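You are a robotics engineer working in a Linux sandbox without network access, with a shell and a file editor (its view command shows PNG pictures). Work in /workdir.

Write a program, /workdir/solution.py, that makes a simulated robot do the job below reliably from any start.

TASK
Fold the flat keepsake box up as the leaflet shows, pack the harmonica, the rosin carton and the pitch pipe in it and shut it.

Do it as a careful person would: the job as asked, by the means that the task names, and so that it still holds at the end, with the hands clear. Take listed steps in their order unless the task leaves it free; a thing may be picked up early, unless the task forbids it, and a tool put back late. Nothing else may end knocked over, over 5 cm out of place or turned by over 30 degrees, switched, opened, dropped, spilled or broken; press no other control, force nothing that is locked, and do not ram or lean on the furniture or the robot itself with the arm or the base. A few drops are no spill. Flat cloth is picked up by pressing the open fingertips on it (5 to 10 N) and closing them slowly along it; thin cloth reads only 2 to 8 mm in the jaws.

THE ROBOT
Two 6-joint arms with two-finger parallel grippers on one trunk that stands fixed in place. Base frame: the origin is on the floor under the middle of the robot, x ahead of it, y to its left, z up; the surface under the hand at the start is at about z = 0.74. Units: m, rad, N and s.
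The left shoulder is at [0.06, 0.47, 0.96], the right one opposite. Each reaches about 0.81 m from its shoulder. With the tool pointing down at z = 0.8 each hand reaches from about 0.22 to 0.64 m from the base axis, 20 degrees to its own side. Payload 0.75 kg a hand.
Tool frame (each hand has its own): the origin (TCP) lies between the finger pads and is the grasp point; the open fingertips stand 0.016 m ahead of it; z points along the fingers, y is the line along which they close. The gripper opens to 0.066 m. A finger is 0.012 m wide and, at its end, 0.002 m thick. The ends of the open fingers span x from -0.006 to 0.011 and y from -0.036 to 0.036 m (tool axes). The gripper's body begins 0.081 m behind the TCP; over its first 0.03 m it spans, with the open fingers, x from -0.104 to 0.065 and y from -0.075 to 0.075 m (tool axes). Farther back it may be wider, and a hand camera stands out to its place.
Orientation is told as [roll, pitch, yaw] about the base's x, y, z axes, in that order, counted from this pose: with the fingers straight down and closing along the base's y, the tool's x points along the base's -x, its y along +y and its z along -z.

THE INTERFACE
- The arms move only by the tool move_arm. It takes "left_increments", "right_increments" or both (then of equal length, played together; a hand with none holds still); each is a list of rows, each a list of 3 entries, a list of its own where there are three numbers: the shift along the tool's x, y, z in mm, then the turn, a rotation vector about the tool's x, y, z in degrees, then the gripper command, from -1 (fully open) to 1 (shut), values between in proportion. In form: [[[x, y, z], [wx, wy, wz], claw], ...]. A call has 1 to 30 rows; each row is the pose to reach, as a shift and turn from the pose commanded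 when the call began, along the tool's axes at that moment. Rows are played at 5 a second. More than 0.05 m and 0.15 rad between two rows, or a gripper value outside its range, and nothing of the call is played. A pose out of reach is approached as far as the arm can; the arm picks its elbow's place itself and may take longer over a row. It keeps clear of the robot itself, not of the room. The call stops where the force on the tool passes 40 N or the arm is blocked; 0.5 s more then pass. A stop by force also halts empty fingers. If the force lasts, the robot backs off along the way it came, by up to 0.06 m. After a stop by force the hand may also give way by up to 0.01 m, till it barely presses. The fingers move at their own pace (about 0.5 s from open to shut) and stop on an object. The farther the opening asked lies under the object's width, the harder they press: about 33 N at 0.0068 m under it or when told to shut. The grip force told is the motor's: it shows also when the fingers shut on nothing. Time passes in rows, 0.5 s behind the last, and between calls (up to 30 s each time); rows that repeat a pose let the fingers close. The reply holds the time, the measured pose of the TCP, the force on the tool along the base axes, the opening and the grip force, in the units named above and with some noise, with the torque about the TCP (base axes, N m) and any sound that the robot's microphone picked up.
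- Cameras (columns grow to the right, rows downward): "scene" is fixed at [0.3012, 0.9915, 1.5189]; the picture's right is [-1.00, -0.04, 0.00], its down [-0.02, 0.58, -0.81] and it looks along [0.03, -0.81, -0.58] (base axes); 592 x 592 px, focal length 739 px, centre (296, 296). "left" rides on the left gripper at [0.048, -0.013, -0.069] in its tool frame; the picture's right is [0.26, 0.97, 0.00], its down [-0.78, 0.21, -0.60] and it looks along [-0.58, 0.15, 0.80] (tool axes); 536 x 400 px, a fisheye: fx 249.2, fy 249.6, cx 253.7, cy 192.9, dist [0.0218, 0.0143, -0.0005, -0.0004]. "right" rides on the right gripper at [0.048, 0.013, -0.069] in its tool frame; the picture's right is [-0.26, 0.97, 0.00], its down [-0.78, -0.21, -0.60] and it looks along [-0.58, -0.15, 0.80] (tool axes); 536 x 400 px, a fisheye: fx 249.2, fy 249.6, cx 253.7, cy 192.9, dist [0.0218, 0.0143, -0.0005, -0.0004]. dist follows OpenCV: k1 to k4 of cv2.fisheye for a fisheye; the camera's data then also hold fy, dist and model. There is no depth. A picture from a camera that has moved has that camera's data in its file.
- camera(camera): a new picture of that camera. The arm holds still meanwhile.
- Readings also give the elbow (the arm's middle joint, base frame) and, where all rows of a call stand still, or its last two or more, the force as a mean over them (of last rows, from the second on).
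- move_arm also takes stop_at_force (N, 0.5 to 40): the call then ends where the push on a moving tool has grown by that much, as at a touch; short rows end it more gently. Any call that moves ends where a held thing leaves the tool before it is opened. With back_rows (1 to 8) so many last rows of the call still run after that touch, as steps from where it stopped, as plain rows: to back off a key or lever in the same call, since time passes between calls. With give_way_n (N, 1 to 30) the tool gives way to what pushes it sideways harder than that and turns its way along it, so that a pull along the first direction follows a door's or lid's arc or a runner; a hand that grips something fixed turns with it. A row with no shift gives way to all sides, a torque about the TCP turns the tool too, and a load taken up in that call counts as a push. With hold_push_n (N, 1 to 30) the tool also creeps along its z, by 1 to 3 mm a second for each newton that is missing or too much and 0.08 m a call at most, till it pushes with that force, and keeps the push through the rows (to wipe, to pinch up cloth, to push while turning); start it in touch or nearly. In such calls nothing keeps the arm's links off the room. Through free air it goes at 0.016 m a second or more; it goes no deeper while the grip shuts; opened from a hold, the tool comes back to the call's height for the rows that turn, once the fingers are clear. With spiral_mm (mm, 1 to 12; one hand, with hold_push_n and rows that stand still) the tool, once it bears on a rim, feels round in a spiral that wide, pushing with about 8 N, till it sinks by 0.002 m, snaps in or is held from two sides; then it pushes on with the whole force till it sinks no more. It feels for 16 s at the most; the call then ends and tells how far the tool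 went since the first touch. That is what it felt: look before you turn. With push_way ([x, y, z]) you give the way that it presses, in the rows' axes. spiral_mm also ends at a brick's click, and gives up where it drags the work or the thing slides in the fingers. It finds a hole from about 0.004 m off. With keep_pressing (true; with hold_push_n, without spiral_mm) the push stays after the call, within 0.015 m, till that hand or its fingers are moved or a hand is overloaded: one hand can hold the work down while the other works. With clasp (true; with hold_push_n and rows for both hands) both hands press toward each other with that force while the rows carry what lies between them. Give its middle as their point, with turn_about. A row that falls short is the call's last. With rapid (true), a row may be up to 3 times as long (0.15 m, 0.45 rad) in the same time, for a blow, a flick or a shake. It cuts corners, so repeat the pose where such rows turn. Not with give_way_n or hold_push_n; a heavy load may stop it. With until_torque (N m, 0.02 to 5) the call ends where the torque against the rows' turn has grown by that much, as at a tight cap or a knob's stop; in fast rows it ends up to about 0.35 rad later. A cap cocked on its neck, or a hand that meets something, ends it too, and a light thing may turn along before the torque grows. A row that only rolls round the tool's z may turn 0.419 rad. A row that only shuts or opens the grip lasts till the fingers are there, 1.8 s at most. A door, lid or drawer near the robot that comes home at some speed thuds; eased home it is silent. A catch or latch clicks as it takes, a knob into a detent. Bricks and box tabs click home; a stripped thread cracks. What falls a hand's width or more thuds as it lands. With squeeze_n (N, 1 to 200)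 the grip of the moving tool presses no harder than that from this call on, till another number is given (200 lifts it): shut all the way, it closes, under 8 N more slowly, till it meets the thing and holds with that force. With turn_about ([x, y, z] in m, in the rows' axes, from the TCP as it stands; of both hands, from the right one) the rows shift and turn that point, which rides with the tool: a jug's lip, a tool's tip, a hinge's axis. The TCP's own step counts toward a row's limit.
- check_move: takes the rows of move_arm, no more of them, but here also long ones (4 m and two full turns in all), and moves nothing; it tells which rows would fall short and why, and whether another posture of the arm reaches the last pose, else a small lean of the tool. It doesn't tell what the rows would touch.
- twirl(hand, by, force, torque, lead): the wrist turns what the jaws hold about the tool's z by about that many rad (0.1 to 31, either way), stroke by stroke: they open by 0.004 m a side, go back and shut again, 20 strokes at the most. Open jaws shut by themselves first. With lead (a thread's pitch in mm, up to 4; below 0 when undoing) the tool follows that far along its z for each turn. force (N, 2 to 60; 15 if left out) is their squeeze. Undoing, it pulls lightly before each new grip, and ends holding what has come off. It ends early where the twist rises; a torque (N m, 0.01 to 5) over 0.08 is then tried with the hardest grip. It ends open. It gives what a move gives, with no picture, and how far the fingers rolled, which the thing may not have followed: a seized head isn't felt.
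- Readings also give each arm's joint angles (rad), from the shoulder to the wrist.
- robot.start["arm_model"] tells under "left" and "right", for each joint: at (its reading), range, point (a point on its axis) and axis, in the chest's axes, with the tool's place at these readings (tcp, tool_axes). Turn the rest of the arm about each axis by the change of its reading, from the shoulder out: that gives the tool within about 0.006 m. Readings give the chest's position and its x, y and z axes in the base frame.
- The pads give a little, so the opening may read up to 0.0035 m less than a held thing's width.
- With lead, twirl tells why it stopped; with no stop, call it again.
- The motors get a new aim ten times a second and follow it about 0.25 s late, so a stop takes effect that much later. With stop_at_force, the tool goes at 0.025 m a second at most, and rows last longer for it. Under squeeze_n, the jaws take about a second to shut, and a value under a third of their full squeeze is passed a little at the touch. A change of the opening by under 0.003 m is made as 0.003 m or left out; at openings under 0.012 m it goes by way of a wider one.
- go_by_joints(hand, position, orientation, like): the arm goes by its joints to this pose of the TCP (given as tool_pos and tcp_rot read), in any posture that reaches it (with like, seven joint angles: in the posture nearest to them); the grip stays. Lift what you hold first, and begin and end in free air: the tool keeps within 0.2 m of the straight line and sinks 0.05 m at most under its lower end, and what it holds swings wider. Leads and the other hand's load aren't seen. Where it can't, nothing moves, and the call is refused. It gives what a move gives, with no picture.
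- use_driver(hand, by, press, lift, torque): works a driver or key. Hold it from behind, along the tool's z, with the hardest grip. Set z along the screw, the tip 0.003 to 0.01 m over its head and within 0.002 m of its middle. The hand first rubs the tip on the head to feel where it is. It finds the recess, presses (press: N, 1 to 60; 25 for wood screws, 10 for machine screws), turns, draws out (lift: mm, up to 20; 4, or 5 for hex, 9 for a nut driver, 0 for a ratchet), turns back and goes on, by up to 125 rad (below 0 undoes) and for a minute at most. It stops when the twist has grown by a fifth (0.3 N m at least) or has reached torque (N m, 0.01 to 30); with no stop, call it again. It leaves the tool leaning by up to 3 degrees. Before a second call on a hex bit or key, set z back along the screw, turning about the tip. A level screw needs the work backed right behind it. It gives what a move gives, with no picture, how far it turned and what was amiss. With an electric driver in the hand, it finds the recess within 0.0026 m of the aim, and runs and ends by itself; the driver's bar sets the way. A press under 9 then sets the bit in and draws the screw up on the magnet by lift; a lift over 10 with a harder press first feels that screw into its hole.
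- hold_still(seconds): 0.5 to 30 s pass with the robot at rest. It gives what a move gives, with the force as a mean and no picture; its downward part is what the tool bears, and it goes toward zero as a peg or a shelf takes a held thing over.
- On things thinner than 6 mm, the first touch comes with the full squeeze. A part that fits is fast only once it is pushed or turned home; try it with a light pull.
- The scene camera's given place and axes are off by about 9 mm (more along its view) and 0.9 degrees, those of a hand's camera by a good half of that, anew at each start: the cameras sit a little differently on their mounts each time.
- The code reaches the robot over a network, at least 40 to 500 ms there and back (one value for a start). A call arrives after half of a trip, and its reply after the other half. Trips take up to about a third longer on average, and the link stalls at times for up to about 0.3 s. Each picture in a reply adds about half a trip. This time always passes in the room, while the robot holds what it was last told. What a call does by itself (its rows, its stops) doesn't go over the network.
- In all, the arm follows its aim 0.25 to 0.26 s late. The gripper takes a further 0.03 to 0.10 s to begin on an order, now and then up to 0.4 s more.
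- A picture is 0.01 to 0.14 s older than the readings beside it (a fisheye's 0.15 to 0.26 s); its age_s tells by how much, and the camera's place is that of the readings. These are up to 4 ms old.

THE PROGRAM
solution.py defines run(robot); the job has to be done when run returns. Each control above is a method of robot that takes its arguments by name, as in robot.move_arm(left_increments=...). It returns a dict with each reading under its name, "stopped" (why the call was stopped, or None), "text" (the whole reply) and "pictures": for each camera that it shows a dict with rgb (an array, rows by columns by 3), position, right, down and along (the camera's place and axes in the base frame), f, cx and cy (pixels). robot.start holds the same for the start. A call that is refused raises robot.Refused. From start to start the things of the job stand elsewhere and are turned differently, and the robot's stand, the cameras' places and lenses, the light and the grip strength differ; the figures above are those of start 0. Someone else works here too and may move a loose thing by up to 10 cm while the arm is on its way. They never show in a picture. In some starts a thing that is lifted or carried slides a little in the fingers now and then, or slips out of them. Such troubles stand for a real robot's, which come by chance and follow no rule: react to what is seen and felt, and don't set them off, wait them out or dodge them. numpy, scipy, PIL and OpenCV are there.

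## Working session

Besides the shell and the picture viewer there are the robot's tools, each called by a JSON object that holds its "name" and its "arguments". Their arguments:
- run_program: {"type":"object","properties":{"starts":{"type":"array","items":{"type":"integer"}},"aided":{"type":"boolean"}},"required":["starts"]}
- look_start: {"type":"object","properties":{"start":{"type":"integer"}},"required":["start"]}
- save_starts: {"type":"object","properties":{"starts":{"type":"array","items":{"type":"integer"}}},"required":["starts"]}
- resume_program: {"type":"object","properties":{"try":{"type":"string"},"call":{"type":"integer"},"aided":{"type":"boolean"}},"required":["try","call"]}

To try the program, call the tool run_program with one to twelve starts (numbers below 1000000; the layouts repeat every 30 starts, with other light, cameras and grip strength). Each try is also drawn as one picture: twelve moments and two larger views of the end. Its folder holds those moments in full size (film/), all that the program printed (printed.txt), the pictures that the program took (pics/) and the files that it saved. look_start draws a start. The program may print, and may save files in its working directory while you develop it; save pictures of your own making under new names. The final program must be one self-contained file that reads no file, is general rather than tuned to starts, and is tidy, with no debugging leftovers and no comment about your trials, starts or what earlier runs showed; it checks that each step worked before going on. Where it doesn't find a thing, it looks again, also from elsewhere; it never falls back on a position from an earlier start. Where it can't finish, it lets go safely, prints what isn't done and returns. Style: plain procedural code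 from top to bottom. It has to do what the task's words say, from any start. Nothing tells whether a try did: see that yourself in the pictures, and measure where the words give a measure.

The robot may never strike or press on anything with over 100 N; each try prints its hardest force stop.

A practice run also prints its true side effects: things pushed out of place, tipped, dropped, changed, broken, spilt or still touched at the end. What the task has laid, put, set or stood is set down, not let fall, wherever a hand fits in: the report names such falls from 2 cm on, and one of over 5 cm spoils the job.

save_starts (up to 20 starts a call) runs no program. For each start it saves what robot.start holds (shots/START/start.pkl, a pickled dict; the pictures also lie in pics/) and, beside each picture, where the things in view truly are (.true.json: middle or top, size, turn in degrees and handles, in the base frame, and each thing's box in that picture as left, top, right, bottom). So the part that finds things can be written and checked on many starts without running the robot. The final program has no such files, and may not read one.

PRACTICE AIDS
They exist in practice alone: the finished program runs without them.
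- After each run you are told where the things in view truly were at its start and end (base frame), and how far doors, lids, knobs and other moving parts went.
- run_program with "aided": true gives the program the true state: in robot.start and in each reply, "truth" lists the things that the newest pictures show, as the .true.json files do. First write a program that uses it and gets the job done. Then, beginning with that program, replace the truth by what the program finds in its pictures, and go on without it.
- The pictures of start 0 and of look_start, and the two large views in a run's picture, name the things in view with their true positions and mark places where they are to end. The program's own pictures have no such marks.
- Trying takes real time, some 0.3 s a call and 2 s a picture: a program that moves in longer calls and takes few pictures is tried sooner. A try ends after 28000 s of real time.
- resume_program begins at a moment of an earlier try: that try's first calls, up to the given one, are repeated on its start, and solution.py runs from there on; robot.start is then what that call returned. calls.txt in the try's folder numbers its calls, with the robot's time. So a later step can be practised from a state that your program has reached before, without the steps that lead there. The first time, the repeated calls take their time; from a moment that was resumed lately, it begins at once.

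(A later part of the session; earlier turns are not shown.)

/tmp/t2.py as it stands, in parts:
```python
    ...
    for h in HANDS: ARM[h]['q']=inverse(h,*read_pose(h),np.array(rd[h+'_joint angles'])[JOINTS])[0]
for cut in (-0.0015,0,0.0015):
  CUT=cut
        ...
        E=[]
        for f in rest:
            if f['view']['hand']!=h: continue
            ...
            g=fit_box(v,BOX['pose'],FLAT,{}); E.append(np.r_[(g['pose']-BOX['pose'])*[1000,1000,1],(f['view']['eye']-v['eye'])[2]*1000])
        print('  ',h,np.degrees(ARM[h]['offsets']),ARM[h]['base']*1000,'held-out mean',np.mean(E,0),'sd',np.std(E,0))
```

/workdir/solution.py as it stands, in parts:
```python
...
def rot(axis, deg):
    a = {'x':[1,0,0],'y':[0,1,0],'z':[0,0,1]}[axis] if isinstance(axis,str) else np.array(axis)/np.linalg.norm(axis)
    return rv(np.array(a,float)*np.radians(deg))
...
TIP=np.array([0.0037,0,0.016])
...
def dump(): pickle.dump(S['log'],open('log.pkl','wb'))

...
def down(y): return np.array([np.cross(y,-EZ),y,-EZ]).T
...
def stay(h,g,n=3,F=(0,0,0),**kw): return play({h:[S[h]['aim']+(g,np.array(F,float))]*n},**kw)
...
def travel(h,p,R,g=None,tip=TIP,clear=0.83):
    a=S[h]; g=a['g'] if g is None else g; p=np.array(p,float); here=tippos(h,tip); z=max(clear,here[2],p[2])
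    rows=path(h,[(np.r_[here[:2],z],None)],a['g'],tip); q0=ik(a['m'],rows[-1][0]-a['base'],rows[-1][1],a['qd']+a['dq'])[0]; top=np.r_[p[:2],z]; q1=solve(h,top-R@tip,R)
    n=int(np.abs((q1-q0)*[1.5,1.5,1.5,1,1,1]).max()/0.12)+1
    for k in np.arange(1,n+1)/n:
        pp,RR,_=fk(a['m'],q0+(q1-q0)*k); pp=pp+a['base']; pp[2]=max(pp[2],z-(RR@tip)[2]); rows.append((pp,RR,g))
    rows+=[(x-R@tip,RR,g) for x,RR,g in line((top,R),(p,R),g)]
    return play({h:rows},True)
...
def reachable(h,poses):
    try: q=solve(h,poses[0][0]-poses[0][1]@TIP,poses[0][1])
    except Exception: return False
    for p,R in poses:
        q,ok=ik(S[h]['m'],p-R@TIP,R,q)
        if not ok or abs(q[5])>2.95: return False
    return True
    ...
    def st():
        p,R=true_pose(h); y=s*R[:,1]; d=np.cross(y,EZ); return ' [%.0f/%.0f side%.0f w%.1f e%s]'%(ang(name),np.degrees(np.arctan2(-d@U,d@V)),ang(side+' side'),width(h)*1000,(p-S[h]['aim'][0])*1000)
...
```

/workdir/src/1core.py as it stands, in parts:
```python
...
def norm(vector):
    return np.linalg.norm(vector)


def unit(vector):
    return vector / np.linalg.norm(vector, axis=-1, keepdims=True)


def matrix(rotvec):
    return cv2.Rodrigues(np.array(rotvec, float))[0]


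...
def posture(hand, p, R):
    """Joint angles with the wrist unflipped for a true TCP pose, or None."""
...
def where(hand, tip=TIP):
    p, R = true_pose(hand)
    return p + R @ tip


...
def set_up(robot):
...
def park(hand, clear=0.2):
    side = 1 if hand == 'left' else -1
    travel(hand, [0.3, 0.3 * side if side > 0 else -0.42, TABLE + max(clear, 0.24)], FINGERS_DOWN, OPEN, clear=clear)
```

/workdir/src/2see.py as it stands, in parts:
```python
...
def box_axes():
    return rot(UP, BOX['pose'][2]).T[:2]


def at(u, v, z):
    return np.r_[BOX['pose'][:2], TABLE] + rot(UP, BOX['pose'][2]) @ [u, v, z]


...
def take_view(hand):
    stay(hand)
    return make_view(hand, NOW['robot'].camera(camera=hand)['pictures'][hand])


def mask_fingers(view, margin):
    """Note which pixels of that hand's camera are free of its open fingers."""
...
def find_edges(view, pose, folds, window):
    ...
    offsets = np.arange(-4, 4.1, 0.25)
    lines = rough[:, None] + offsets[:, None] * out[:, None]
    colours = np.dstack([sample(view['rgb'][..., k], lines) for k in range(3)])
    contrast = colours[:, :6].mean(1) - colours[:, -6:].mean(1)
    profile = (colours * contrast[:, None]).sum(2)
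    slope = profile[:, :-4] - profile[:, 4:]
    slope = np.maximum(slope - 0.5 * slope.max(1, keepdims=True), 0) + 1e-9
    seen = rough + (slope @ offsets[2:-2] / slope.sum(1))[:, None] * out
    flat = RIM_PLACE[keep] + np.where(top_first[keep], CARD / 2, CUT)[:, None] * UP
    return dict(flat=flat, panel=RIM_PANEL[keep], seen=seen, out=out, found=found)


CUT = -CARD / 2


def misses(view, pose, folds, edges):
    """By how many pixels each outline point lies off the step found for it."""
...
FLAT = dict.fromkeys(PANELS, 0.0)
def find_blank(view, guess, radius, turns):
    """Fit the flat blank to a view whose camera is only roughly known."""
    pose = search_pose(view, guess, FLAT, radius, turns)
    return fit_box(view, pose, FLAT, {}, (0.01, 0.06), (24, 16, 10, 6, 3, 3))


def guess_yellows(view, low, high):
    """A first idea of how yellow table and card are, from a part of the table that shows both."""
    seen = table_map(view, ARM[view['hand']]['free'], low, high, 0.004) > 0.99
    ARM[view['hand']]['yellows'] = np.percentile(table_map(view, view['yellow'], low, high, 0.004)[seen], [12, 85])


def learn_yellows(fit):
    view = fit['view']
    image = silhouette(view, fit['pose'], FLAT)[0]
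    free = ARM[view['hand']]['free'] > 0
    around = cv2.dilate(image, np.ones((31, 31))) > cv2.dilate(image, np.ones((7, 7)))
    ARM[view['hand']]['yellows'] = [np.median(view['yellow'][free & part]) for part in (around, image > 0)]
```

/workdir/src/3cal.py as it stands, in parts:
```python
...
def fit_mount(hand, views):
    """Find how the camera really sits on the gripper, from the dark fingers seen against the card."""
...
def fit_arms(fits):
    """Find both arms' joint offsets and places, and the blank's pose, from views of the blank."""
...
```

```bash
cd /workdir; python3 - <<'E'
s=open('src/2see.py').read()
s=s.replace("np.where(top_first[keep], CARD / 2, CUT)[:, None] * UP","top_first[keep, None] * UP * CARD / 2").replace("\n\nCUT = -CARD / 2\n","")
open('src/2see.py','w').write(s)
s=open('/tmp/t2.py').read()
s=s.replace("(-0.0015,0,0.0015)","(0,)").replace("for f in rest:","for f in fits+rest:").replace("np.std(E,0))","np.std(E,0)); print(np.array(E).T)")
open('/tmp/t2.py','w').write(s)
E
python3 /tmp/t2.py
```

```text
cut 0 19 miss 0.31 [ 0.39 -0.02 -1.29] [0.386, -0.026, 0.741] 179.0 5.5s
   left [-2.04 -0.42  0.1   5.67  0.26  1.51] [ 0.32  2.52 -0.53] held-out mean [-0.14  0.07 -0.04 -0.21] sd [0.43 1.01 0.1  1.58]
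[[-0.23  0.35  0.24  0.33  0.05  0.39  0.12 -0.46  0.27 -0.76 -0.05 -0.75 -0.65 -0.42 -0.25 -0.05  0.07  0.25 -0.82 -0.91  0.31]
 [-0.04  0.12  0.42 -0.01  0.73 -0.17 -0.12 -0.09  1.73 -1.25 -0.14  0.69 -1.32  0.17  1.82 -1.12 -0.75 -0.41  0.42 -1.65  2.42]
 [-0.06  0.07  0.2   0.06 -0.13  0.07 -0.09 -0.07 -0.19  0.02 -0.13  0.   -0.08 -0.16 -0.26 -0.03 -0.04 -0.03  0.02  0.06 -0.16]
 [ 1.13 -0.26 -3.86  1.27  1.22 -0.51 -0.8   0.88 -1.59  1.35  0.22  0.53 -3.02  1.12  1.12 -2.97  1.54  0.44  0.37 -1.99 -0.6 ]]
   right [-1.01 -0.52  0.35  3.69 -1.41 -2.62] [-0.55 -2.58 -1.12] held-out mean [0.09 1.55 0.01 0.7 ] sd [0.83 1.03 0.16 2.2 ]
[[-0.18  0.04 -0.28  0.96 -0.36 -0.51 -0.55  0.49 -0.44  0.08  1.31 -1.18 -1.55  0.89  0.14 -1.06  0.32 -0.35  1.84  1.16  0.41  0.83]
 [-0.14  3.    0.61  0.1   1.25  1.74  0.82  1.88 -0.17  2.42  3.16  1.41  1.72  2.07  1.84  1.12  1.75  2.3   4.06  1.01  1.34  0.85]
 [-0.23 -0.04 -0.11 -0.14  0.09 -0.05  0.01 -0.13  0.15 -0.07  0.14  0.03  0.17  0.24 -0.19  0.48 -0.09 -0.14  0.17 -0.02  0.05  0.  ]
 [ 0.53  1.77 -1.09  0.53  1.63  0.99  3.57  1.5   0.27  0.74  2.58  1.52 -1.27  0.85  1.94 -5.26  1.94 -5.39  1.52  2.88  1.4   2.36]]

cut 0 16 miss 0.22 [ 0.34 -0.03 16.  ] [0.344, -0.028, 0.741] -164.0 5.3s
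   left [-0.38  0.2   0.01  0.78  0.06  0.35] [0.27 0.07 2.46] held-out mean [-0.12  0.14 -0.06  0.12] sd [0.59 0.71 0.1  0.83]
[[ 0.32 -1.13 -0.14  0.23 -0.43 -0.36  0.72  0.28 -0.14 -0.14 -0.09 -0.95 -0.01 -1.25 -0.39  0.93  0.26  0.44 -1.11  0.5  -0.08]
 [ 0.68  0.62  0.51  0.91  0.39 -0.21 -0.35  0.01  0.66 -1.24  0.63  0.91 -0.03  0.43  0.47 -0.68 -0.7   0.29  0.03 -1.6   1.18]
 [-0.04 -0.14 -0.08 -0.06 -0.09  0.03 -0.01  0.01 -0.25 -0.05 -0.02 -0.04  0.09  0.17 -0.28 -0.07 -0.08 -0.15 -0.07  0.06 -0.13]
 [ 0.68 -2.72 -0.32 -0.36  0.66 -0.98  0.7   0.19 -0.31  0.65  0.32  0.38 -0.39  0.37 -0.06  0.46  1.58  0.13  0.47  0.4   0.68]]
   right [ 0.31 -0.21  0.27 -0.36 -1.43 -1.25] [-0.29 -0.09 -0.5 ] held-out mean [-0.19  1.05  0.    0.82] sd [0.6  0.95 0.13 1.31]
[[-0.69  0.19 -0.14  0.07 -0.91 -0.6  -0.25 -0.25 -0.1  -0.29  0.6  -0.47 -1.31  0.35 -0.87 -0.28 -0.78 -0.34 -0.14  1.38 -0.12  0.85]
 [ 0.21  0.22  0.76  0.57  0.35  1.64  0.59  1.21 -1.73  1.32  2.12  1.54  1.63  1.86  1.25  0.74  1.27  2.04  3.23  0.54  1.49  0.26]
 [-0.09  0.02 -0.03 -0.03  0.14 -0.07  0.02 -0.25  0.13 -0.1   0.05 -0.05 -0.   -0.07 -0.07  0.4   0.06  0.06 -0.06 -0.17  0.07  0.1 ]
 [-0.93 -0.08 -0.69  0.47 -1.31  1.33  0.81  1.17  1.09  3.25  2.43  0.43 -0.98  0.93  0.19 -0.89  0.69  3.65  1.84  1.87  1.63  1.23]]
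```

```bash
cd /workdir; cat >> src/2see.py <<'E'


def point_camera(hand, eye, target, across, signs=(1, -1), clear=0.12):
    """Bring the camera as near to that place as the arm allows, the picture's long side along across."""
    arm = ARM[hand]
    home = np.array([0.35, 0.25 if hand == 'left' else -0.3, eye[2]])
    for share in np.linspace(0, 1, 15):
        place, options = eye + (home - eye) * share, []
        for sign in signs:
            R = down(sign * across)
            gaze, wanted = R @ unit(np.array([-0.2, 0, 1])), unit(target - place)
            R = matrix(np.cross(gaze, wanted) / np.sinc(np.arccos(min(gaze @ wanted, 1)) / np.pi)) @ R
            point = place + R @ (TIP - arm['mount'][0])
            q = posture(hand, point - R @ TIP, R)
            if reachable(hand, [(point, R)]) and q[2] > 0.55:
                options.append((abs(q - arm['q']).max(), point, R))
        if options:
            return travel(hand, *min(options, key=lambda option: option[0])[1:], OPEN, clear=clear)
    raise RuntimeError(f'the {hand} camera cannot be pointed at {np.round(target, 2)}')
E
cat >> src/3cal.py <<'E'


def first_sight():
    """Find the flat blank roughly, from where the right hand stands or else from elsewhere."""
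    view = make_view('right', NOW['reply']['pictures']['right'])
    mask_fingers(view, 14)
    guess_yellows(view, (0.2, -0.55), (0.55, 0.2))
    for x, y in ((0.36, -0.2), (0.4, -0.05), (0.36, -0.35), (0.45, -0.2), (0.3, -0.1)):
        for _ in range(2):
            fit = find_blank(view, np.array([0.37, -0.13, 0]), 0.26, np.arange(-60, 61, 4))
            learn_yellows(fit)
        if fit['share'] > 0.7:
            return fit['pose']
        park('left')
        point_camera('right', np.array([x - 0.05, y, TABLE + 0.38]), np.array([x, y, TABLE]), EY)
        view = take_view('right')
        guess_yellows(view, (0.2, -0.55), (0.55, 0.2))
    raise RuntimeError('the flat box was not found')


def survey_blank(hand, tour):
    """Views of the blank from many postures: (u, v) looked at, the eye's offset and height, its turn."""
    toward = 1 if hand == 'left' else -1
    fits = []
    for u, v, du, dv, height, turn in tour:
        point_camera(hand, at(u + du, v + toward * dv, height), at(u, v, 0), rot(UP, toward * turn) @ EY, (1,), 0.09)
        view = take_view(hand)
        if not fits:
            guess_yellows(view, BOX['pose'][:2] - 0.25, BOX['pose'][:2] + 0.25)
            learn_yellows(find_blank(view, BOX['pose'], 0.13, np.arange(-30, 31, 3)))
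        fit = find_blank(view, BOX['pose'], 0.13, np.arange(-30, 31, 3))
        if fit['share'] > 0.65:
            fits.append(fit)
            BOX['pose'] = fit['pose']
    return fits


def calibrate():
    """Measure cameras and joints against the flat blank, since the motors' readings are degrees off."""
    BOX.update(pose=first_sight(), folds=dict(FLAT))
    tours = dict(
        right=[(0, -0.05, -0.05, 0, 0.33, 0), (0.1, 0.1, -0.12, 0.06, 0.22, -40), (0, 0.15, 0, 0.14, 0.2, -90),
               (-0.08, 0.1, 0.1, 0.04, 0.2, -100), (-0.03, -0.25, 0.08, -0.05, 0.2, -70), (0, -0.28, -0.04, -0.12, 0.2, 0),
               (0.05, -0.12, -0.1, 0.03, 0.19, 80), (0, 0.12, 0.02, 0.1, 0.22, 95), (0, 0.1, 0, 0.02, 0.2, 45),
               (0, -0.05, 0, 0.04, 0.3, 0)],
        left=[(0, 0.08, -0.03, 0.08, 0.32, 0), (0.1, 0.13, -0.12, 0.08, 0.2, -40), (0, 0.15, 0, 0.13, 0.19, -90),
              (-0.08, 0.13, 0.08, 0.08, 0.2, -100), (0, 0.16, -0.04, 0.02, 0.2, -60), (0, 0.15, -0.06, 0.15, 0.2, 0),
              (0.03, 0.15, -0.03, 0.12, 0.19, 80), (-0.04, 0.15, 0.03, 0.04, 0.22, 95), (0, 0.1, 0, 0.1, 0.27, 40)])
    park('left')
    fits = []
    for hand, sign, v in (('right', -1, -0.1), ('left', 1, 0.12)):
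        for shift in (0, -0.05, 0.05):
            point_camera(hand, at(0, v + shift, 0.15), at(0, v + shift - sign * 0.02, 0), sign * box_axes()[0], (1,))
            views = []
            for opening in (OPEN, 0.05, 0.033):
                stay(hand, opening, 3)
                views.append(take_view(hand))
            if fit_mount(hand, views) > 0.7:
                break
        mask_fingers(views[0], 4)
        own = survey_blank(hand, tours[hand])
        if len(own) < 6:
            own += survey_blank(hand, [(u, v, du, dv + 0.03, height + 0.08, turn + 15)
                                       for u, v, du, dv, height, turn in tours[hand]])
        if len(own) < 4:
            raise RuntimeError(f'the {hand} camera does not see the flat box well enough')
        fits += own
        if hand == 'right':
            park(hand)
    miss = fit_arms(fits)
    note('calibrated', miss, [round(f['share'], 2) for f in fits], BOX['pose'], *[(np.degrees(ARM[h]['offsets']), ARM[h]['base'] * 1000) for h in HANDS])
E
cat > dev/tail.py <<'E'


# ================================================================ development only
import pickle, time, sys
np.set_printoptions(suppress=True, precision=3, linewidth=220)
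LOG = []; TR = {}; T0 = time.time()
NAMES = {'left': 'far', 'right': 'near'}
def dname(n):
    n = n.replace('flat keepsake box ', '').replace('lid flap', 'flap').replace(' lid wing', ' wing')
    return n.replace('left', 'far').replace('right', 'near')
class Count:
    def __init__(s, robot, n=0): s.r = robot; s.n = n; s.start = robot.start; s.Refused = robot.Refused; s.keep(robot.start)
    def keep(s, r): TR.update({dname(x['name']): x for x in r.get('truth', [])})
    def __getattr__(s, k):
        f = getattr(s.r, k)
        def g(**kw):
            s.n += 1; r = f(**kw); s.keep(r)
            odd = [l[:170] for l in r['text'].split('\n') if l and not re.match('clock|left_|right_|chest|stops so', l)] if k != 'camera' else []
            if odd: print('   ODD', s.n, odd, [r.get(h + '_ft_force') for h in HANDS])
            return r
        return g
def note(*a):
    print('[%d %ds %ds]' % (NOW['robot'].n, NOW['reply']['clock'], time.time() - T0), *['%.3f' % x if isinstance(x, float) else x for x in a], flush=True)
def true_state():
    b = TR.get('flat keepsake box')
    return b and (np.r_[b['centre'][:2], (b['yaw']) % 360 - 180], {k: round(v['now']) for k, v in TR.items() if abs(v.get('now', 0)) > 0.5})
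_make_view = make_view
def make_view(hand, picture):
    v = _make_view(hand, picture)
    LOG.append(dict(hand=hand, n=NOW['robot'].n, picture=dict(picture, rgb=cv2.imencode('.png', picture['rgb'])[1]), reply={k: x for k, x in NOW['reply'].items() if k != 'pictures'},
                    arm={k: x for k, x in ARM[hand].items() if k != 'free'}, box=pickle.loads(pickle.dumps(BOX)), truth=dict(TR), tag=NOW.get('tag')))
    with open('log.pkl', 'ab') as f: pickle.dump(LOG.pop(), f)
    return v
def ck(name):
    pickle.dump((ARM, BOX, {k: v for k, v in NOW.items() if k != 'robot'}, TR, NOW['robot'].n), open('ck_%s.pkl' % name, 'wb')); note('CHECKPOINT', name)
def resume(robot, run, name):
    a, b, c, t, n = pickle.load(open('/workdir/runs/%s/ck_%s.pkl' % (run, name), 'rb')); ARM.update(a); BOX.update(b); NOW.update(c); TR.update(t); NOW['robot'] = Count(robot, n)
E
cat > dev/x1.py <<'E'
def run(robot):
    set_up(Count(robot)); calibrate(); ck('cal'); h='left'
    for eye,tg,ac in (((0.3,0.2,0.38),(0.33,0.19),EY),((0.42,0.22,0.36),(0.55,0.19),EY),((0.4,0.36,0.36),(0.45,0.25),EX),((0.4,0.2,0.36),(0.45,0.08),EX)):
        NOW['tag']='items'; point_camera(h,np.array(eye)+TABLE*UP,np.r_[tg,TABLE],ac,(1,)); take_view(h)
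    note('surveyed'); park(h); stay(h,free=True); P=where(h); note('err',(P-np.array([0.3,0.3,0.98]))*1000)
    p0,R0=ARM[h]['command']
    r=NOW['robot'].move_arm(left_increments=[[[-40*k,0,0],[0,0,0],-1] for k in range(1,11)]); note(r['left_tool_pos'],p0)
    r=NOW['robot'].move_arm(left_increments=[[[40*k,0,0],[0,0,0],-1] for k in range(1,9)]); note(r['left_tool_pos'])
E
cat > dev/mk.sh <<'E'
#!/bin/bash
cd /workdir; cat src/[1-8]*.py dev/tail.py dev/$1.py > solution.py; python3 -m pyflakes solution.py 2>/dev/null | head; python3 -m py_compile solution.py
E
chmod +x dev/mk.sh; dev/mk.sh x1
cat > dev/fake.py <<'E'
"""Kinematic stand-in robot with rendered silhouettes, to catch slips in the code without a try."""
import sys,pickle,json,os,io,contextlib,time,traceback
import numpy as np, cv2
from scipy.spatial.transform import Rotation as Rot
n=int(sys.argv[1]); st=pickle.load(open(f'/workdir/shots/{n}/start.pkl','rb'))
tr={t['name']:t for c in ('scene','left','right') for t in json.load(open(f'/workdir/shots/{n}/pics/000_{c}.true.json'))['things']}
G={}; exec(compile(open('/workdir/solution.py').read(),'/workdir/solution.py','exec'),G)
M={}; exec(compile(open('/workdir/solution.py').read(),'/workdir/solution.py','exec'),M)
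b=tr['flat keepsake box']; W=dict(pose=np.r_[b['centre'][:2],b['yaw']%360-180],folds=dict(M['FLAT']))
class Robot:
    class Refused(Exception): pass
    start=st
    def __init__(s):
        M['set_up'](s); s.r=dict(st); s.cmd={h:M['ARM'][h]['command'] for h in M['HANDS']}; s.q={h:M['ARM'][h]['q'] for h in M['HANDS']}; s.n=0
    def move_arm(s,**k):
        s.r=dict(s.r); s.n+=1; s.r['clock']+=0.5+0.2*max(len(v) for kk,v in k.items() if 'incr' in kk)
        for h in M['HANDS']:
            rows=k.get(h+'_increments')
            if not rows: continue
            p0,R0=s.cmd[h]; prev=s.cmd[h]; assert len(rows)<=30
            for d,w,g in rows:
                cur=(p0+R0@np.array(d)/1000,R0@M['matrix'](np.radians(w)))
                assert np.linalg.norm(cur[0]-prev[0])<0.05 and np.linalg.norm(M['rotvec'](cur[1]@prev[1].T))<0.15 and -1<=g<=1,('row too long',h,cur[0]-prev[0])
                prev=cur; qc=M['inverse'](h,*cur,s.q[h])[0]; qc=qc-M['SAG']*M['forward'](h,qc)[2][2]; s.q[h]=np.clip(s.q[h],qc-M['FRICTION'],qc+M['FRICTION'])
            s.cmd[h]=cur; p,R,_=M['forward'](h,s.q[h]); s.r[h+'_tool_pos']=list(p); s.r[h+'_tcp_rot']=list(Rot.from_matrix(R@M['FINGERS_DOWN']).as_euler('xyz')); s.r[h+'_joint angles']=list(np.insert(s.q[h],2,0)); s.r[h+"_grip_width"]=(1-g)*0.033; s.r[h+"_finger_force"]=10
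        return s.r
    def camera(s,camera):
        h=camera; M['ARM'][h]['q']=s.q[h]; M['NOW']['reply']=s.r; v=M['_make_view'](h,st['pictures'][h]); m=M['silhouette'](v,W['pose'],W['folds'])[0][...,None]
        return dict(text='',pictures={h:dict(st['pictures'][h],rgb=np.uint8(m*[220,170,110]+(1-m)*[95,65,52]))})
os.makedirs('/tmp/dry',exist_ok=True); os.chdir('/tmp/dry'); G['make_view']=G['_make_view']; G['fit_mount']=lambda *a:1; G['W']=W
r=Robot(); exec(os.environ.get('PRE',''),G); G['run'](r); print('dry ok',r.n,'moves',r.r['clock'])
E
for i in 0 5 9 21; do python3 dev/fake.py $i 2>&1 | cut -c1-400 | tail -7; done
```

```text
[79 97s 5s] calibrated 0.221 [np.float64(0.95), np.float64(0.89), np.float64(0.9), np.float64(0.89), np.float64(0.91), np.float64(0.88), np.float64(0.93), np.float64(0.92), np.float64(0.92), np.float64(0.93), np.float64(0.94), np.float64(0.91), np.float64(0.95), np.float64(0.96), np.float64(0.89), np.float64(0.94), np.float64(0.92), np.float64(0.91), np.float64(0.92)] [  0.373  -0.14  -21.002] (ar
[79 97s 5s] CHECKPOINT cal
[91 111s 5s] surveyed
[93 115s 5s] err [-0.015  0.01   0.   ]
[94 115s 5s] [np.float64(0.6063992720577014), np.float64(0.327556684878723), np.float64(0.9707383420252172)] [0.305 0.301 1.004]
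[95 115s 5s] [np.float64(0.3859499357680469), np.float64(0.3014124786200669), np.float64(0.9965738716669316)]
dry ok 66 moves 120.20000000000007
[79 101s 5s] calibrated 0.229 [np.float64(0.95), np.float64(0.91), np.float64(0.91), np.float64(0.88), np.float64(0.92), np.float64(0.88), np.float64(0.93), np.float64(0.92), np.float64(0.94), np.float64(0.93), np.float64(0.92), np.float64(0.83), np.float64(0.96), np.float64(0.95), np.float64(0.94), np.float64(0.93), np.float64(0.91), np.float64(0.89), np.float64(0.93)] [ 0.328 -0.158  4.984] (arr
[79 101s 5s] CHECKPOINT cal
[91 115s 5s] surveyed
[93 119s 5s] err [-0.015  0.01   0.001]
[94 119s 5s] [np.float64(0.6076985675899895), np.float64(0.32785505207471544), np.float64(0.9701160823599567)] [0.303 0.302 1.002]
[95 119s 5s] [np.float64(0.38503446251403295), np.float64(0.3024703547194973), np.float64(1.0032308270855472)]
dry ok 66 moves 124.00000000000007
[79 101s 5s] calibrated 0.228 [np.float64(0.95), np.float64(0.91), np.float64(0.91), np.float64(0.89), np.float64(0.92), np.float64(0.88), np.float64(0.92), np.float64(0.92), np.float64(0.94), np.float64(0.93), np.float64(0.92), np.float64(0.82), np.float64(0.96), np.float64(0.95), np.float64(0.94), np.float64(0.94), np.float64(0.92), np.float64(0.91), np.float64(0.93)] [ 0.266 -0.166  3.916] (arr
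[79 101s 5s] CHECKPOINT cal
[91 114s 5s] surveyed
[93 118s 5s] err [-0.015  0.01   0.001]
[94 118s 5s] [np.float64(0.6083720222013338), np.float64(0.32840926144172145), np.float64(0.9704922953470488)] [0.303 0.302 1.002]
[95 118s 5s] [np.float64(0.38467924489302846), np.float64(0.3030172649436404), np.float64(1.0031340823029467)]
dry ok 66 moves 123.40000000000005
[79 99s 4s] calibrated 0.217 [np.float64(0.95), np.float64(0.9), np.float64(0.91), np.float64(0.89), np.float64(0.9), np.float64(0.88), np.float64(0.93), np.float64(0.92), np.float64(0.93), np.float64(0.92), np.float64(0.94), np.float64(0.82), np.float64(0.95), np.float64(0.96), np.float64(0.93), np.float64(0.94), np.float64(0.92), np.float64(0.9), np.float64(0.92)] [  0.378  -0.194 -13.046] (arra
[79 99s 4s] CHECKPOINT cal
[91 113s 5s] surveyed
[93 117s 5s] err [-0.015  0.01   0.001]
[94 117s 5s] [np.float64(0.6064507017832643), np.float64(0.32798806071738845), np.float64(0.9703047888084091)] [0.304 0.302 1.003]
[95 117s 5s] [np.float64(0.3860450133303865), np.float64(0.3020060187942688), np.float64(1.004074220001222)]
dry ok 66 moves 122.00000000000009
```

```bash
cd /workdir; sed -i "s/\[round(f\['share'\], 2) for f in fits\]/np.array([f['share'] for f in fits]).round(2)/" src/3cal.py; dev/mk.sh x1
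```

```text
(no output)
```

{"name": "run_program", "arguments": {"starts": [1,5,9,21,24,27]}}

```text
start 1: the program ran to its end; ended at 147 s after 95 calls; force stops 0; side effects: none; picture: runs/064_start1/film.png
truly, at the start (base frame, m): flat keepsake box middle [0.367, -0.103, 0.741], turned -165.0 degrees; harmonica middle [0.487, 0.155, 0.749], turned -87.0 degrees; flat keepsake box inside top [0.367, -0.104, 0.743], turned -165.0 degrees; rosin carton middle [0.271, 0.169, 0.749], turned 82.0 degrees; pitch pipe middle [0.283, 0.32, 0.748], turned 139.0 degrees; flat keepsake box front wall middle [0.334, 0.015, 0.741], turned to -0.0 degrees (shut 90.0, open 0.0); flat keepsake box right side middle [0.254, -0.134, 0.741], turned to 0.0 degrees (shut 90.0, open 0.0); flat keepsake box wall top middle [0.326, 0.043, 0.741], turned to -0.0 degrees (shut 90.0, open 0.0); flat keepsake box left side middle [0.48, -0.071, 0.741], turned to 0.0 degrees (shut 90.0, open 0.0); flat keepsake box right front ear middle [0.221, -0.016, 0.741], turned to -0.0 degrees (shut 90.0, open 0.0); flat keepsake box inner wall middle [0.319, 0.07, 0.741], turned to 0.0 degrees (shut 90.0, open 0.0); flat keepsake box left front ear middle [0.447, 0.047, 0.741], turned to -0.0 degrees (shut 90.0, open 0.0); flat keepsake box back wall middle [0.399, -0.221, 0.741], turned to -0.0 degrees (shut 90.0, open 0.0); flat keepsake box right back ear middle [0.286, -0.251, 0.741], turned to 0.0 degrees (shut 90.0, open 0.0); flat keepsake box left back ear middle [0.512, -0.189, 0.741], turned to 0.0 degrees (shut 90.0, open 0.0); box leaflet middle [0.661, -0.013, 0.873], turned -96.0 degrees
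truly, at the end (base frame, m): flat keepsake box middle [0.367, -0.103, 0.741], turned -165.0 degrees; harmonica middle [0.487, 0.155, 0.749], turned -87.0 degrees; flat keepsake box inside top [0.367, -0.104, 0.743], turned -165.0 degrees; rosin carton middle [0.271, 0.169, 0.749], turned 82.0 degrees; pitch pipe middle [0.283, 0.32, 0.748], turned 139.0 degrees; flat keepsake box right lid wing middle [0.328, -0.365, 0.741], turned to 0.0 degrees (shut 90.0, open 0.0); flat keepsake box lid middle [0.43, -0.333, 0.741], turned to 0.0 degrees (shut 90.0, open 0.0); flat keepsake box lid flap middle [0.46, -0.442, 0.741], turned to 0.0 degrees (shut 90.0, open 0.0); flat keepsake box right back ear middle [0.286, -0.251, 0.741], turned to 0.0 degrees (shut 90.0, open 0.0); flat keepsake box inner wall middle [0.319, 0.07, 0.741], turned to 0.0 degrees (shut 90.0, open 0.0); flat keepsake box back wall middle [0.399, -0.221, 0.741], turned to -0.0 degrees (shut 90.0, open 0.0); flat keepsake box wall top middle [0.326, 0.043, 0.741], turned to -0.0 degrees (shut 90.0, open 0.0); flat keepsake box left lid wing middle [0.535, -0.308, 0.741], turned to 0.0 degrees (shut 90.0, open 0.0); flat keepsake box front wall middle [0.334, 0.015, 0.741], turned to -0.0 degrees (shut 90.0, open 0.0); flat keepsake box left front ear middle [0.447, 0.047, 0.741], turned to -0.0 degrees (shut 90.0, open 0.0); flat keepsake box right side middle [0.254, -0.134, 0.741], turned to 0.0 degrees (shut 90.0, open 0.0)
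truly, parts that move: flat keepsake box front wall turns from 90 (shut) to 0 (open) degrees: -0 at the start, -0 to -0 on the way, -0 at the end; flat keepsake box right side turns from 90 (shut) to 0 (open) degrees: 0 at the start, 0 to 0 on the way, 0 at the end; flat keepsake box wall top turns from 90 (shut) to 0 (open) degrees: -0 at the start, -0 to -0 on the way, -0 at the end; flat keepsake box left side turns from 90 (shut) to 0 (open) degrees: 0 at the start, 0 to 0 on the way, 0 at the end; flat keepsake box right front ear turns from 90 (shut) to 0 (open) degrees: -0 at the start, -0 to -0 on the way, -0 at the end; flat keepsake box inner wall turns from 90 (shut) to 0 (open) degrees: 0 at the start, 0 to 0 on the way, 0 at the end; flat keepsake box left front ear turns from 90 (shut) to 0 (open) degrees: -0 at the start, -0 to -0 on the way, -0 at the end; flat keepsake box back wall turns from 90 (shut) to 0 (open) degrees: -0 at the start, -0 to -0 on the way, -0 at the end
]
   ODD 74 ["left joints allow a turn about the tool's z of: [5.236, -0.698]"] [[-7.2, 7.7, -1.0], [2.0, 0.7, -0.4]]
   ODD 75 ["left joints allow a turn about the tool's z of: [5.236, -0.698]"] [[0.9, -0.3, -6.0], [0.9, 0.1, -0.4]]
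   ODD 77 ["left joints allow a turn about the tool's z of: [4.189, -1.745]"] [[-7.8, 7.3, -0.2], [1.0, 0.4, -0.3]]
   ODD 78 ["left joints allow a turn about the tool's z of: [4.189, -1.745]"] [[-8.7, 7.6, -1.9], [1.1, -0.3, 0.3]]
[79 120s 108s] calibrated 0.438 [0.93 0.9  0.9  0.87 0.91 0.87 0.9  0.93 0.91 0.93 0.93 0.76 0.89 0.93 0.81 0.88 0.91] [ 0.362 -0.096 16.21 ] (array([ 0.633, -0.057,  0.203, -3.718,  3.571, -2.875]), array([-0.476, -0.737,  1.34 ])) (array([-0.537, -0.521, -0.061,  3.418,  0.831,  2.359]), array([ 0.619,  0.659, -3.883]))
[79 120s 108s] CHECKPOINT cal
   ODD 80 ["left joints allow a turn about the tool's z of: [3.665, -2.269]"] [[0.8, -1.3, -5.7], [0.5, 0.0, -0.1]]
   ODD 81 ["left joints allow a turn about the tool's z of: [3.665, -2.269]"] [[-7.5, 5.9, -4.8], [0.8, -0.2, 0.2]]
   ODD 83 ["left joints allow a turn about the tool's z of: [3.491, -2.443]"] [[-12.2, 6.8, -3.7], [1.4, -0.3, 0.5]]
   ODD 84 ["left joints allow a turn about the tool's z of: [3.491, -2.443]"] [[5.6, -2.4, 4.8], [1.3, -0.1, -0.3]]
   ODD 86 ["left joints allow a turn about the tool's z of: [1.92, -4.014]"] [[10.5, -4.9, 2.5], [1.0, 0.2, 0.0]]
   ODD 87 ["left joints allow a turn about the tool's z of: [1.92, -4.014]"] [[-0.4, 0.0, 3.2], [0.8, 0.5, -0.1]]
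   ODD 89 ["left joints allow a turn about the tool's z of: [2.269, -3.84]"] [[-10.3, 9.6, -5.7], [0.8, -0.2, -0.2]]
   ODD 90 ["left joints allow a turn about the tool's z of: [2.269, -3.84]"] [[-8.0, 6.5, -2.7], [0.1, 0.4, -0.1]]
[91 137s 124s] surveyed
   ODD 92 ["left joints allow a turn about the tool's z of: [3.665, -2.269]"] [[8.5, -6.4, 3.3], [1.2, -0.6, -0.4]]
   ODD 93 ["left joints allow a turn about the tool's z of: [3.665, -2.269]"] [[-1.7, 1.8, 1.4], [0.7, 0.0, 0.8]]
[93 142s 127s] err [ 0.253  0.323 -3.264]
   ODD 94 ['left hand out of reach, approached as far as the arm can: row 8 (row 8: the arm is stretched; short by 0.029 m and 0.0 rad)', "left joints allow a turn about the tool's z of: [3.316, -2.618]"] [[-9.6, 2.1, -1.5], [0.3, -0.3, -0.5]]
[94 142s 129s] [0.6011, 0.308, 0.9899] [0.31  0.285 0.997]
   ODD 95 ["left joints allow a turn about the tool's z of: [3.665, -2.269]"] [[6.9, -5.1, 2.7], [0.5, -0.1, -0.4]]
[95 142s 130s] [0.2842, 0.2827, 0.9898]

start 5: the program ran to its end; ended at 140 s after 95 calls; force stops 0; side effects: none; picture: runs/064_start5/film.png
truly, at the start (base frame, m): flat keepsake box middle [0.328, -0.158, 0.741], turned -175.0 degrees; harmonica middle [0.484, 0.183, 0.749], turned 78.0 degrees; flat keepsake box inside top [0.328, -0.159, 0.743], turned -175.0 degrees; rosin carton middle [0.355, 0.29, 0.749], turned 174.0 degrees; pitch pipe middle [0.283, 0.122, 0.748], turned 171.0 degrees; flat keepsake box left side middle [0.444, -0.147, 0.741], turned to 0.0 degrees (shut 90.0, open 0.0); flat keepsake box left front ear middle [0.433, -0.025, 0.741], turned to -0.0 degrees (shut 90.0, open 0.0); flat keepsake box front wall middle [0.317, -0.036, 0.741], turned to -0.0 degrees (shut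 90.0, open 0.0); flat keepsake box left back ear middle [0.455, -0.268, 0.741], turned to 0.0 degrees (shut 90.0, open 0.0); flat keepsake box back wall middle [0.339, -0.279, 0.741], turned to -0.0 degrees (shut 90.0, open 0.0); flat keepsake box wall top middle [0.314, -0.007, 0.741], turned to -0.0 degrees (shut 90.0, open 0.0); flat keepsake box inner wall middle [0.312, 0.021, 0.741], turned to 0.0 degrees (shut 90.0, open 0.0); flat keepsake box right side middle [0.211, -0.168, 0.741], turned to 0.0 degrees (shut 90.0, open 0.0); flat keepsake box right front ear middle [0.2, -0.046, 0.741], turned to -0.0 degrees (shut 90.0, open 0.0); box leaflet middle [0.679, -0.171, 0.873], turned -90.0 degrees; flat keepsake box right back ear middle [0.222, -0.289, 0.741], turned to 0.0 degrees (shut 90.0, open 0.0)
truly, at the end (base frame, m): flat keepsake box middle [0.328, -0.158, 0.741], turned -175.0 degrees; harmonica middle [0.484, 0.183, 0.749], turned 78.0 degrees; flat keepsake box inside top [0.328, -0.159, 0.743], turned -175.0 degrees; rosin carton middle [0.355, 0.29, 0.749], turned 174.0 degrees; pitch pipe middle [0.283, 0.122, 0.748], turned 171.0 degrees; flat keepsake box lid middle [0.349, -0.396, 0.741], turned to 0.0 degrees (shut 90.0, open 0.0); flat keepsake box right lid wing middle [0.243, -0.409, 0.741], turned to 0.0 degrees (shut 90.0, open 0.0); flat keepsake box lid flap middle [0.359, -0.508, 0.741], turned to 0.0 degrees (shut 90.0, open 0.0); flat keepsake box back wall middle [0.339, -0.279, 0.741], turned to -0.0 degrees (shut 90.0, open 0.0); flat keepsake box right back ear middle [0.222, -0.289, 0.741], turned to 0.0 degrees (shut 90.0, open 0.0); flat keepsake box left lid wing middle [0.456, -0.39, 0.741], turned to 0.0 degrees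 (shut 90.0, open 0.0); flat keepsake box left back ear middle [0.455, -0.268, 0.741], turned to 0.0 degrees (shut 90.0, open 0.0); flat keepsake box right side middle [0.211, -0.168, 0.741], turned to 0.0 degrees (shut 90.0, open 0.0); flat keepsake box inner wall middle [0.312, 0.021, 0.741], turned to 0.0 degrees (shut 90.0, open 0.0); flat keepsake box wall top middle [0.314, -0.007, 0.741], turned to -0.0 degrees (shut 90.0, open 0.0); flat keepsake box left side middle [0.444, -0.147, 0.741], turned to 0.0 degrees (shut 90.0, open 0.0)
truly, parts that move: flat keepsake box left side turns from 90 (shut) to 0 (open) degrees: 0 at the start, 0 to 0 on the way, 0 at the end; flat keepsake box left front ear turns from 90 (shut) to 0 (open) degrees: -0 at the start, -0 to -0 on the way, -0 at the end; flat keepsake box front wall turns from 90 (shut) to 0 (open) degrees: -0 at the start, -0 to -0 on the way, -0 at the end; flat keepsake box left back ear turns from 90 (shut) to 0 (open) degrees: 0 at the start, 0 to 0 on the way, 0 at the end; flat keepsake box back wall turns from 90 (shut) to 0 (open) degrees: -0 at the start, -0 to -0 on the way, -0 at the end; flat keepsake box wall top turns from 90 (shut) to 0 (open) degrees: -0 at the start, -0 to -0 on the way, -0 at the end; flat keepsake box inner wall turns from 90 (shut) to 0 (open) degrees: 0 at the start, 0 to 0 on the way, 0 at the end; flat keepsake box right side turns from 90 (shut) to 0 (open) degrees: 0 at the start, 0 to 0 on the way, 0 at the end
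9]]
   ODD 74 ["left joints allow a turn about the tool's z of: [5.411, -0.698]"] [[-6.8, 8.3, 0.3], [2.2, 1.0, -0.2]]
   ODD 75 ["left joints allow a turn about the tool's z of: [5.411, -0.698]"] [[1.7, -2.3, -8.0], [0.9, 0.3, -1.5]]
   ODD 77 ["left joints allow a turn about the tool's z of: [4.189, -1.745]"] [[-9.6, 8.2, -0.9], [0.7, 0.3, -0.7]]
   ODD 78 ["left joints allow a turn about the tool's z of: [4.189, -1.745]"] [[-8.7, 9.8, -0.8], [1.7, -0.1, -0.4]]
[79 114s 109s] calibrated 0.375 [0.95 0.91 0.83 0.92 0.88 0.91 0.72 0.93 0.93 0.84 0.87 0.74 0.8  0.95 0.73 0.66 0.86] [ 0.331 -0.155  5.275] (array([ 0.126,  0.072, -0.24 , -0.988,  0.22 ,  0.815]), array([-0.343, -0.079,  0.938])) (array([-0.783, -0.823, -0.088,  2.386,  0.333,  0.734]), array([ 0.283,  0.047, -5.641]))
[79 114s 109s] CHECKPOINT cal
   ODD 80 ["left joints allow a turn about the tool's z of: [3.665, -2.269]"] [[0.1, -0.9, -5.7], [1.6, 0.4, -0.4]]
   ODD 81 ["left joints allow a turn about the tool's z of: [3.665, -2.269]"] [[-9.2, 7.0, -3.8], [1.9, 0.0, -0.2]]
   ODD 83 ["left joints allow a turn about the tool's z of: [3.491, -2.443]"] [[-11.3, 6.5, -4.9], [1.7, -0.7, -0.1]]
   ODD 84 ["left joints allow a turn about the tool's z of: [3.491, -2.443]"] [[16.2, -9.4, 4.4], [1.0, 0.3, 0.0]]
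   ODD 86 ["left joints allow a turn about the tool's z of: [1.92, -4.189]"] [[10.8, -5.8, 3.8], [1.9, 0.8, 0.0]]
   ODD 87 ["left joints allow a turn about the tool's z of: [1.92, -4.189]"] [[-10.0, 5.0, -5.4], [1.6, 0.0, -0.4]]
   ODD 89 ["left joints allow a turn about the tool's z of: [2.269, -3.84]"] [[-10.5, 10.9, -6.0], [1.6, 1.1, -0.4]]
   ODD 90 ["left joints allow a turn about the tool's z of: [2.094, -3.84]"] [[-11.7, 10.3, -5.5], [0.6, 1.4, 0.0]]
[91 130s 124s] surveyed
   ODD 92 ["left joints allow a turn about the tool's z of: [3.665, -2.443]"] [[9.1, -6.6, 3.2], [0.6, 0.4, -0.4]]
   ODD 93 ["left joints allow a turn about the tool's z of: [3.665, -2.443]"] [[8.1, -5.5, 1.2], [1.0, 0.6, -1.0]]
[93 134s 127s] err [1.145 0.09  0.956]
   ODD 94 ['left hand out of reach, approached as far as the arm can: row 8 (row 8: the arm is stretched; short by 0.031 m and 0.0 rad)', "left joints allow a turn about the tool's z of: [3.316, -2.618]"] [[-7.8, 1.4, 0.0], [0.7, 0.3, -0.3]]
[94 134s 128s] [0.5923, 0.2998, 0.9935] [0.302 0.3   1.001]
   ODD 95 ["left joints allow a turn about the tool's z of: [3.665, -2.269]"] [[7.7, -6.0, 2.3], [0.4, -0.1, 0.2]]
[95 134s 130s] [0.2758, 0.2978, 0.9936]

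start 9: the program ran to its end; ended at 217 s after 152 calls; force stops 0; side effects: none; picture: runs/064_start9/film.png
truly, at the start (base frame, m): flat keepsake box middle [0.266, -0.166, 0.741], turned -176.0 degrees; harmonica middle [0.488, 0.268, 0.749], turned -59.0 degrees; flat keepsake box inside top [0.266, -0.167, 0.743], turned -176.0 degrees; rosin carton middle [0.448, 0.147, 0.749], turned 127.0 degrees; pitch pipe middle [0.295, 0.222, 0.748], turned 163.0 degrees; flat keepsake box left front ear middle [0.374, -0.035, 0.741], turned to -0.0 degrees (shut 90.0, open 0.0); flat keepsake box left side middle [0.383, -0.158, 0.741], turned to 0.0 degrees (shut 90.0, open 0.0); flat keepsake box front wall middle [0.257, -0.044, 0.741], turned to -0.0 degrees (shut 90.0, open 0.0); flat keepsake box wall top middle [0.255, -0.015, 0.741], turned to -0.0 degrees (shut 90.0, open 0.0); flat keepsake box inner wall middle [0.253, 0.013, 0.741], turned to 0.0 degrees (shut 90.0, open 0.0); box leaflet middle [0.609, -0.117, 0.873], turned -89.0 degrees; flat keepsake box left back ear middle [0.391, -0.279, 0.741], turned to 0.0 degrees (shut 90.0, open 0.0); flat keepsake box right side middle [0.149, -0.174, 0.741], turned to 0.0 degrees (shut 90.0, open 0.0); flat keepsake box back wall middle [0.274, -0.288, 0.741], turned to -0.0 degrees (shut 90.0, open 0.0); flat keepsake box right back ear middle [0.157, -0.295, 0.741], turned to 0.0 degrees (shut 90.0, open 0.0); flat keepsake box left lid wing middle [0.389, -0.4, 0.741], turned to 0.0 degrees (shut 90.0, open 0.0)
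truly, at the end (base frame, m): flat keepsake box middle [0.266, -0.166, 0.741], turned -176.0 degrees; harmonica middle [0.488, 0.268, 0.749], turned -59.0 degrees; flat keepsake box inside top [0.266, -0.167, 0.743], turned -176.0 degrees; rosin carton middle [0.448, 0.147, 0.749], turned 127.0 degrees; pitch pipe middle [0.295, 0.222, 0.748], turned 163.0 degrees; flat keepsake box lid middle [0.282, -0.404, 0.741], turned to 0.0 degrees (shut 90.0, open 0.0); flat keepsake box left lid wing middle [0.389, -0.4, 0.741], turned to 0.0 degrees (shut 90.0, open 0.0); flat keepsake box lid flap middle [0.29, -0.517, 0.741], turned to 0.0 degrees (shut 90.0, open 0.0); flat keepsake box right lid wing middle [0.176, -0.415, 0.741], turned to 0.0 degrees (shut 90.0, open 0.0); flat keepsake box back wall middle [0.274, -0.288, 0.741], turned to -0.0 degrees (shut 90.0, open 0.0); flat keepsake box left back ear middle [0.391, -0.279, 0.741], turned to 0.0 degrees (shut 90.0, open 0.0); flat keepsake box right back ear middle [0.157, -0.295, 0.741], turned to 0.0 degrees (shut 90.0, open 0.0); flat keepsake box left side middle [0.383, -0.158, 0.741], turned to 0.0 degrees (shut 90.0, open 0.0); flat keepsake box inner wall middle [0.253, 0.013, 0.741], turned to 0.0 degrees (shut 90.0, open 0.0); flat keepsake box right side middle [0.149, -0.174, 0.741], turned to 0.0 degrees (shut 90.0, open 0.0); flat keepsake box wall top middle [0.255, -0.015, 0.741], turned to -0.0 degrees (shut 90.0, open 0.0)
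truly, parts that move: flat keepsake box left front ear turns from 90 (shut) to 0 (open) degrees: -0 at the start, -0 to -0 on the way, -0 at the end; flat keepsake box left side turns from 90 (shut) to 0 (open) degrees: 0 at the start, 0 to 0 on the way, 0 at the end; flat keepsake box front wall turns from 90 (shut) to 0 (open) degrees: -0 at the start, -0 to -0 on the way, -0 at the end; flat keepsake box wall top turns from 90 (shut) to 0 (open) degrees: -0 at the start, -0 to -0 on the way, -0 at the end; flat keepsake box inner wall turns from 90 (shut) to 0 (open) degrees: 0 at the start, 0 to 0 on the way, 0 at the end; flat keepsake box left back ear turns from 90 (shut) to 0 (open) degrees: 0 at the start, 0 to 0 on the way, 0 at the end; flat keepsake box right side turns from 90 (shut) to 0 (open) degrees: 0 at the start, 0 to 0 on the way, 0 at the end; flat keepsake box back wall turns from 90 (shut) to 0 (open) degrees: -0 at the start, -0 to -0 on the way, -0 at the end
 about the tool's z of: [5.236, -0.698]"] [[1.2, -1.9, -7.3], [0.5, 0.2, -0.2]]
   ODD 132 ["left joints allow a turn about the tool's z of: [5.236, -0.698]"] [[-5.8, 5.4, -0.3], [0.0, -0.1, 0.1]]
   ODD 134 ["left joints allow a turn about the tool's z of: [4.712, -1.396]"] [[-5.1, 8.0, -2.6], [0.2, 0.2, -0.1]]
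   ODD 135 ["left joints allow a turn about the tool's z of: [4.712, -1.396]"] [[8.0, -9.2, 0.7], [0.1, 0.4, -0.1]]
[136 190s 173s] calibrated 0.197 [0.72 0.91 0.87 0.69 0.71 0.69 0.92 0.7  0.67 0.85 0.68 0.67 0.82 0.82 0.77 0.91 0.72 0.8  0.87 0.72 0.88] [ 0.269 -0.168  3.875] (array([ 0.423, -0.452,  0.017, -0.075, -1.993, -0.535]), array([ 0.114,  0.448, -3.111])) (array([ 0.893, -0.202,  0.103, -2.98 , -1.071,  1.724]), array([-0.214, -0.365, -1.973]))
[136 190s 173s] CHECKPOINT cal
   ODD 137 ["left joints allow a turn about the tool's z of: [3.665, -2.269]"] [[-7.3, 5.6, -5.0], [0.3, 0.6, -0.5]]
   ODD 138 ["left joints allow a turn about the tool's z of: [3.665, -2.269]"] [[-3.8, 2.8, -1.1], [-0.3, 0.9, 0.1]]
   ODD 140 ["left joints allow a turn about the tool's z of: [3.491, -2.443]"] [[-2.9, 2.0, 1.1], [0.2, 0.2, 0.3]]
   ODD 141 ["left joints allow a turn about the tool's z of: [3.491, -2.443]"] [[-1.1, 0.4, 3.7], [0.1, 1.2, -0.7]]
   ODD 143 ["left joints allow a turn about the tool's z of: [1.92, -4.189]"] [[11.5, -5.3, 3.1], [0.4, 0.1, -0.4]]
   ODD 144 ["left joints allow a turn about the tool's z of: [1.92, -4.189]"] [[10.3, -5.2, 2.1], [0.1, -0.6, 0.4]]
   ODD 146 ["left joints allow a turn about the tool's z of: [2.269, -3.84]"] [[-10.1, 9.0, -4.3], [0.6, -0.3, 0.5]]
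   ODD 147 ["left joints allow a turn about the tool's z of: [2.269, -3.84]"] [[13.2, -12.2, 4.4], [-0.4, 0.1, 0.4]]
[148 207s 186s] surveyed
   ODD 149 ["left joints allow a turn about the tool's z of: [3.665, -2.443]"] [[8.1, -7.5, 1.7], [0.0, 0.9, -0.4]]
   ODD 150 ["left joints allow a turn about the tool's z of: [3.665, -2.443]"] [[-2.9, 4.1, -4.2], [-0.1, -0.3, 0.8]]
[150 212s 189s] err [ 0.258  0.224 -0.126]
   ODD 151 ['left hand out of reach, approached as far as the arm can: row 8 (row 8: the arm is stretched; short by 0.031 m and 0.0 rad)', "left joints allow a turn about the tool's z of: [3.316, -2.618]"] [[9.6, -3.7, -3.1], [0.8, -0.1, -0.9]]
[151 212s 190s] [0.587, 0.3084, 0.9734] [0.299 0.302 1.004]
   ODD 152 ["left joints allow a turn about the tool's z of: [3.665, -2.269]"] [[6.3, -4.3, 0.8], [0.4, 0.9, -0.3]]
[152 212s 192s] [0.2716, 0.302, 0.9984]

start 21: the program ran to its end; ended at 144 s after 95 calls; force stops 0; side effects: none; picture: runs/064_start21/film.png
truly, at the start (base frame, m): flat keepsake box middle [0.378, -0.195, 0.741], turned 167.0 degrees; harmonica middle [0.524, 0.074, 0.749], turned -80.0 degrees; flat keepsake box inside top [0.377, -0.196, 0.743], turned 167.0 degrees; rosin carton middle [0.402, 0.077, 0.749], turned 16.0 degrees; pitch pipe middle [0.302, 0.169, 0.748], turned -115.0 degrees; flat keepsake box right side middle [0.264, -0.169, 0.741], turned to 0.0 degrees (shut 90.0, open 0.0); flat keepsake box back wall middle [0.351, -0.314, 0.741], turned to -0.0 degrees (shut 90.0, open 0.0); flat keepsake box left side middle [0.492, -0.221, 0.741], turned to 0.0 degrees (shut 90.0, open 0.0); flat keepsake box front wall middle [0.405, -0.075, 0.741], turned to -0.0 degrees (shut 90.0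, open 0.0); flat keepsake box right front ear middle [0.291, -0.049, 0.741], turned to -0.0 degrees (shut 90.0, open 0.0); flat keepsake box right back ear middle [0.237, -0.288, 0.741], turned to 0.0 degrees (shut 90.0, open 0.0); flat keepsake box wall top middle [0.411, -0.047, 0.741], turned to -0.0 degrees (shut 90.0, open 0.0); flat keepsake box left back ear middle [0.465, -0.339, 0.741], turned to 0.0 degrees (shut 90.0, open 0.0); flat keepsake box left front ear middle [0.519, -0.101, 0.741], turned to -0.0 degrees (shut 90.0, open 0.0); flat keepsake box inner wall middle [0.417, -0.02, 0.741], turned to 0.0 degrees (shut 90.0, open 0.0); flat keepsake box lid middle [0.325, -0.428, 0.741], turned to 0.0 degrees (shut 90.0, open 0.0)
truly, at the end (base frame, m): flat keepsake box middle [0.378, -0.195, 0.741], turned 167.0 degrees; harmonica middle [0.524, 0.074, 0.749], turned -80.0 degrees; flat keepsake box inside top [0.377, -0.196, 0.743], turned 167.0 degrees; rosin carton middle [0.402, 0.077, 0.749], turned 16.0 degrees; pitch pipe middle [0.302, 0.169, 0.748], turned -115.0 degrees; flat keepsake box lid middle [0.325, -0.428, 0.741], turned to 0.0 degrees (shut 90.0, open 0.0); flat keepsake box right lid wing middle [0.22, -0.408, 0.741], turned to 0.0 degrees (shut 90.0, open 0.0); flat keepsake box lid flap middle [0.3, -0.538, 0.741], turned to 0.0 degrees (shut 90.0, open 0.0); flat keepsake box back wall middle [0.351, -0.314, 0.741], turned to -0.0 degrees (shut 90.0, open 0.0); flat keepsake box left lid wing middle [0.429, -0.455, 0.741], turned to 0.0 degrees (shut 90.0, open 0.0); flat keepsake box right back ear middle [0.237, -0.288, 0.741], turned to 0.0 degrees (shut 90.0, open 0.0); flat keepsake box left back ear middle [0.465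, -0.339, 0.741], turned to 0.0 degrees (shut 90.0, open 0.0); flat keepsake box right side middle [0.264, -0.169, 0.741], turned to 0.0 degrees (shut 90.0, open 0.0); flat keepsake box left side middle [0.492, -0.221, 0.741], turned to 0.0 degrees (shut 90.0, open 0.0); box leaflet middle [0.691, -0.328, 0.873], turned -91.0 degrees; flat keepsake box right front ear middle [0.291, -0.049, 0.741], turned to -0.0 degrees (shut 90.0, open 0.0)
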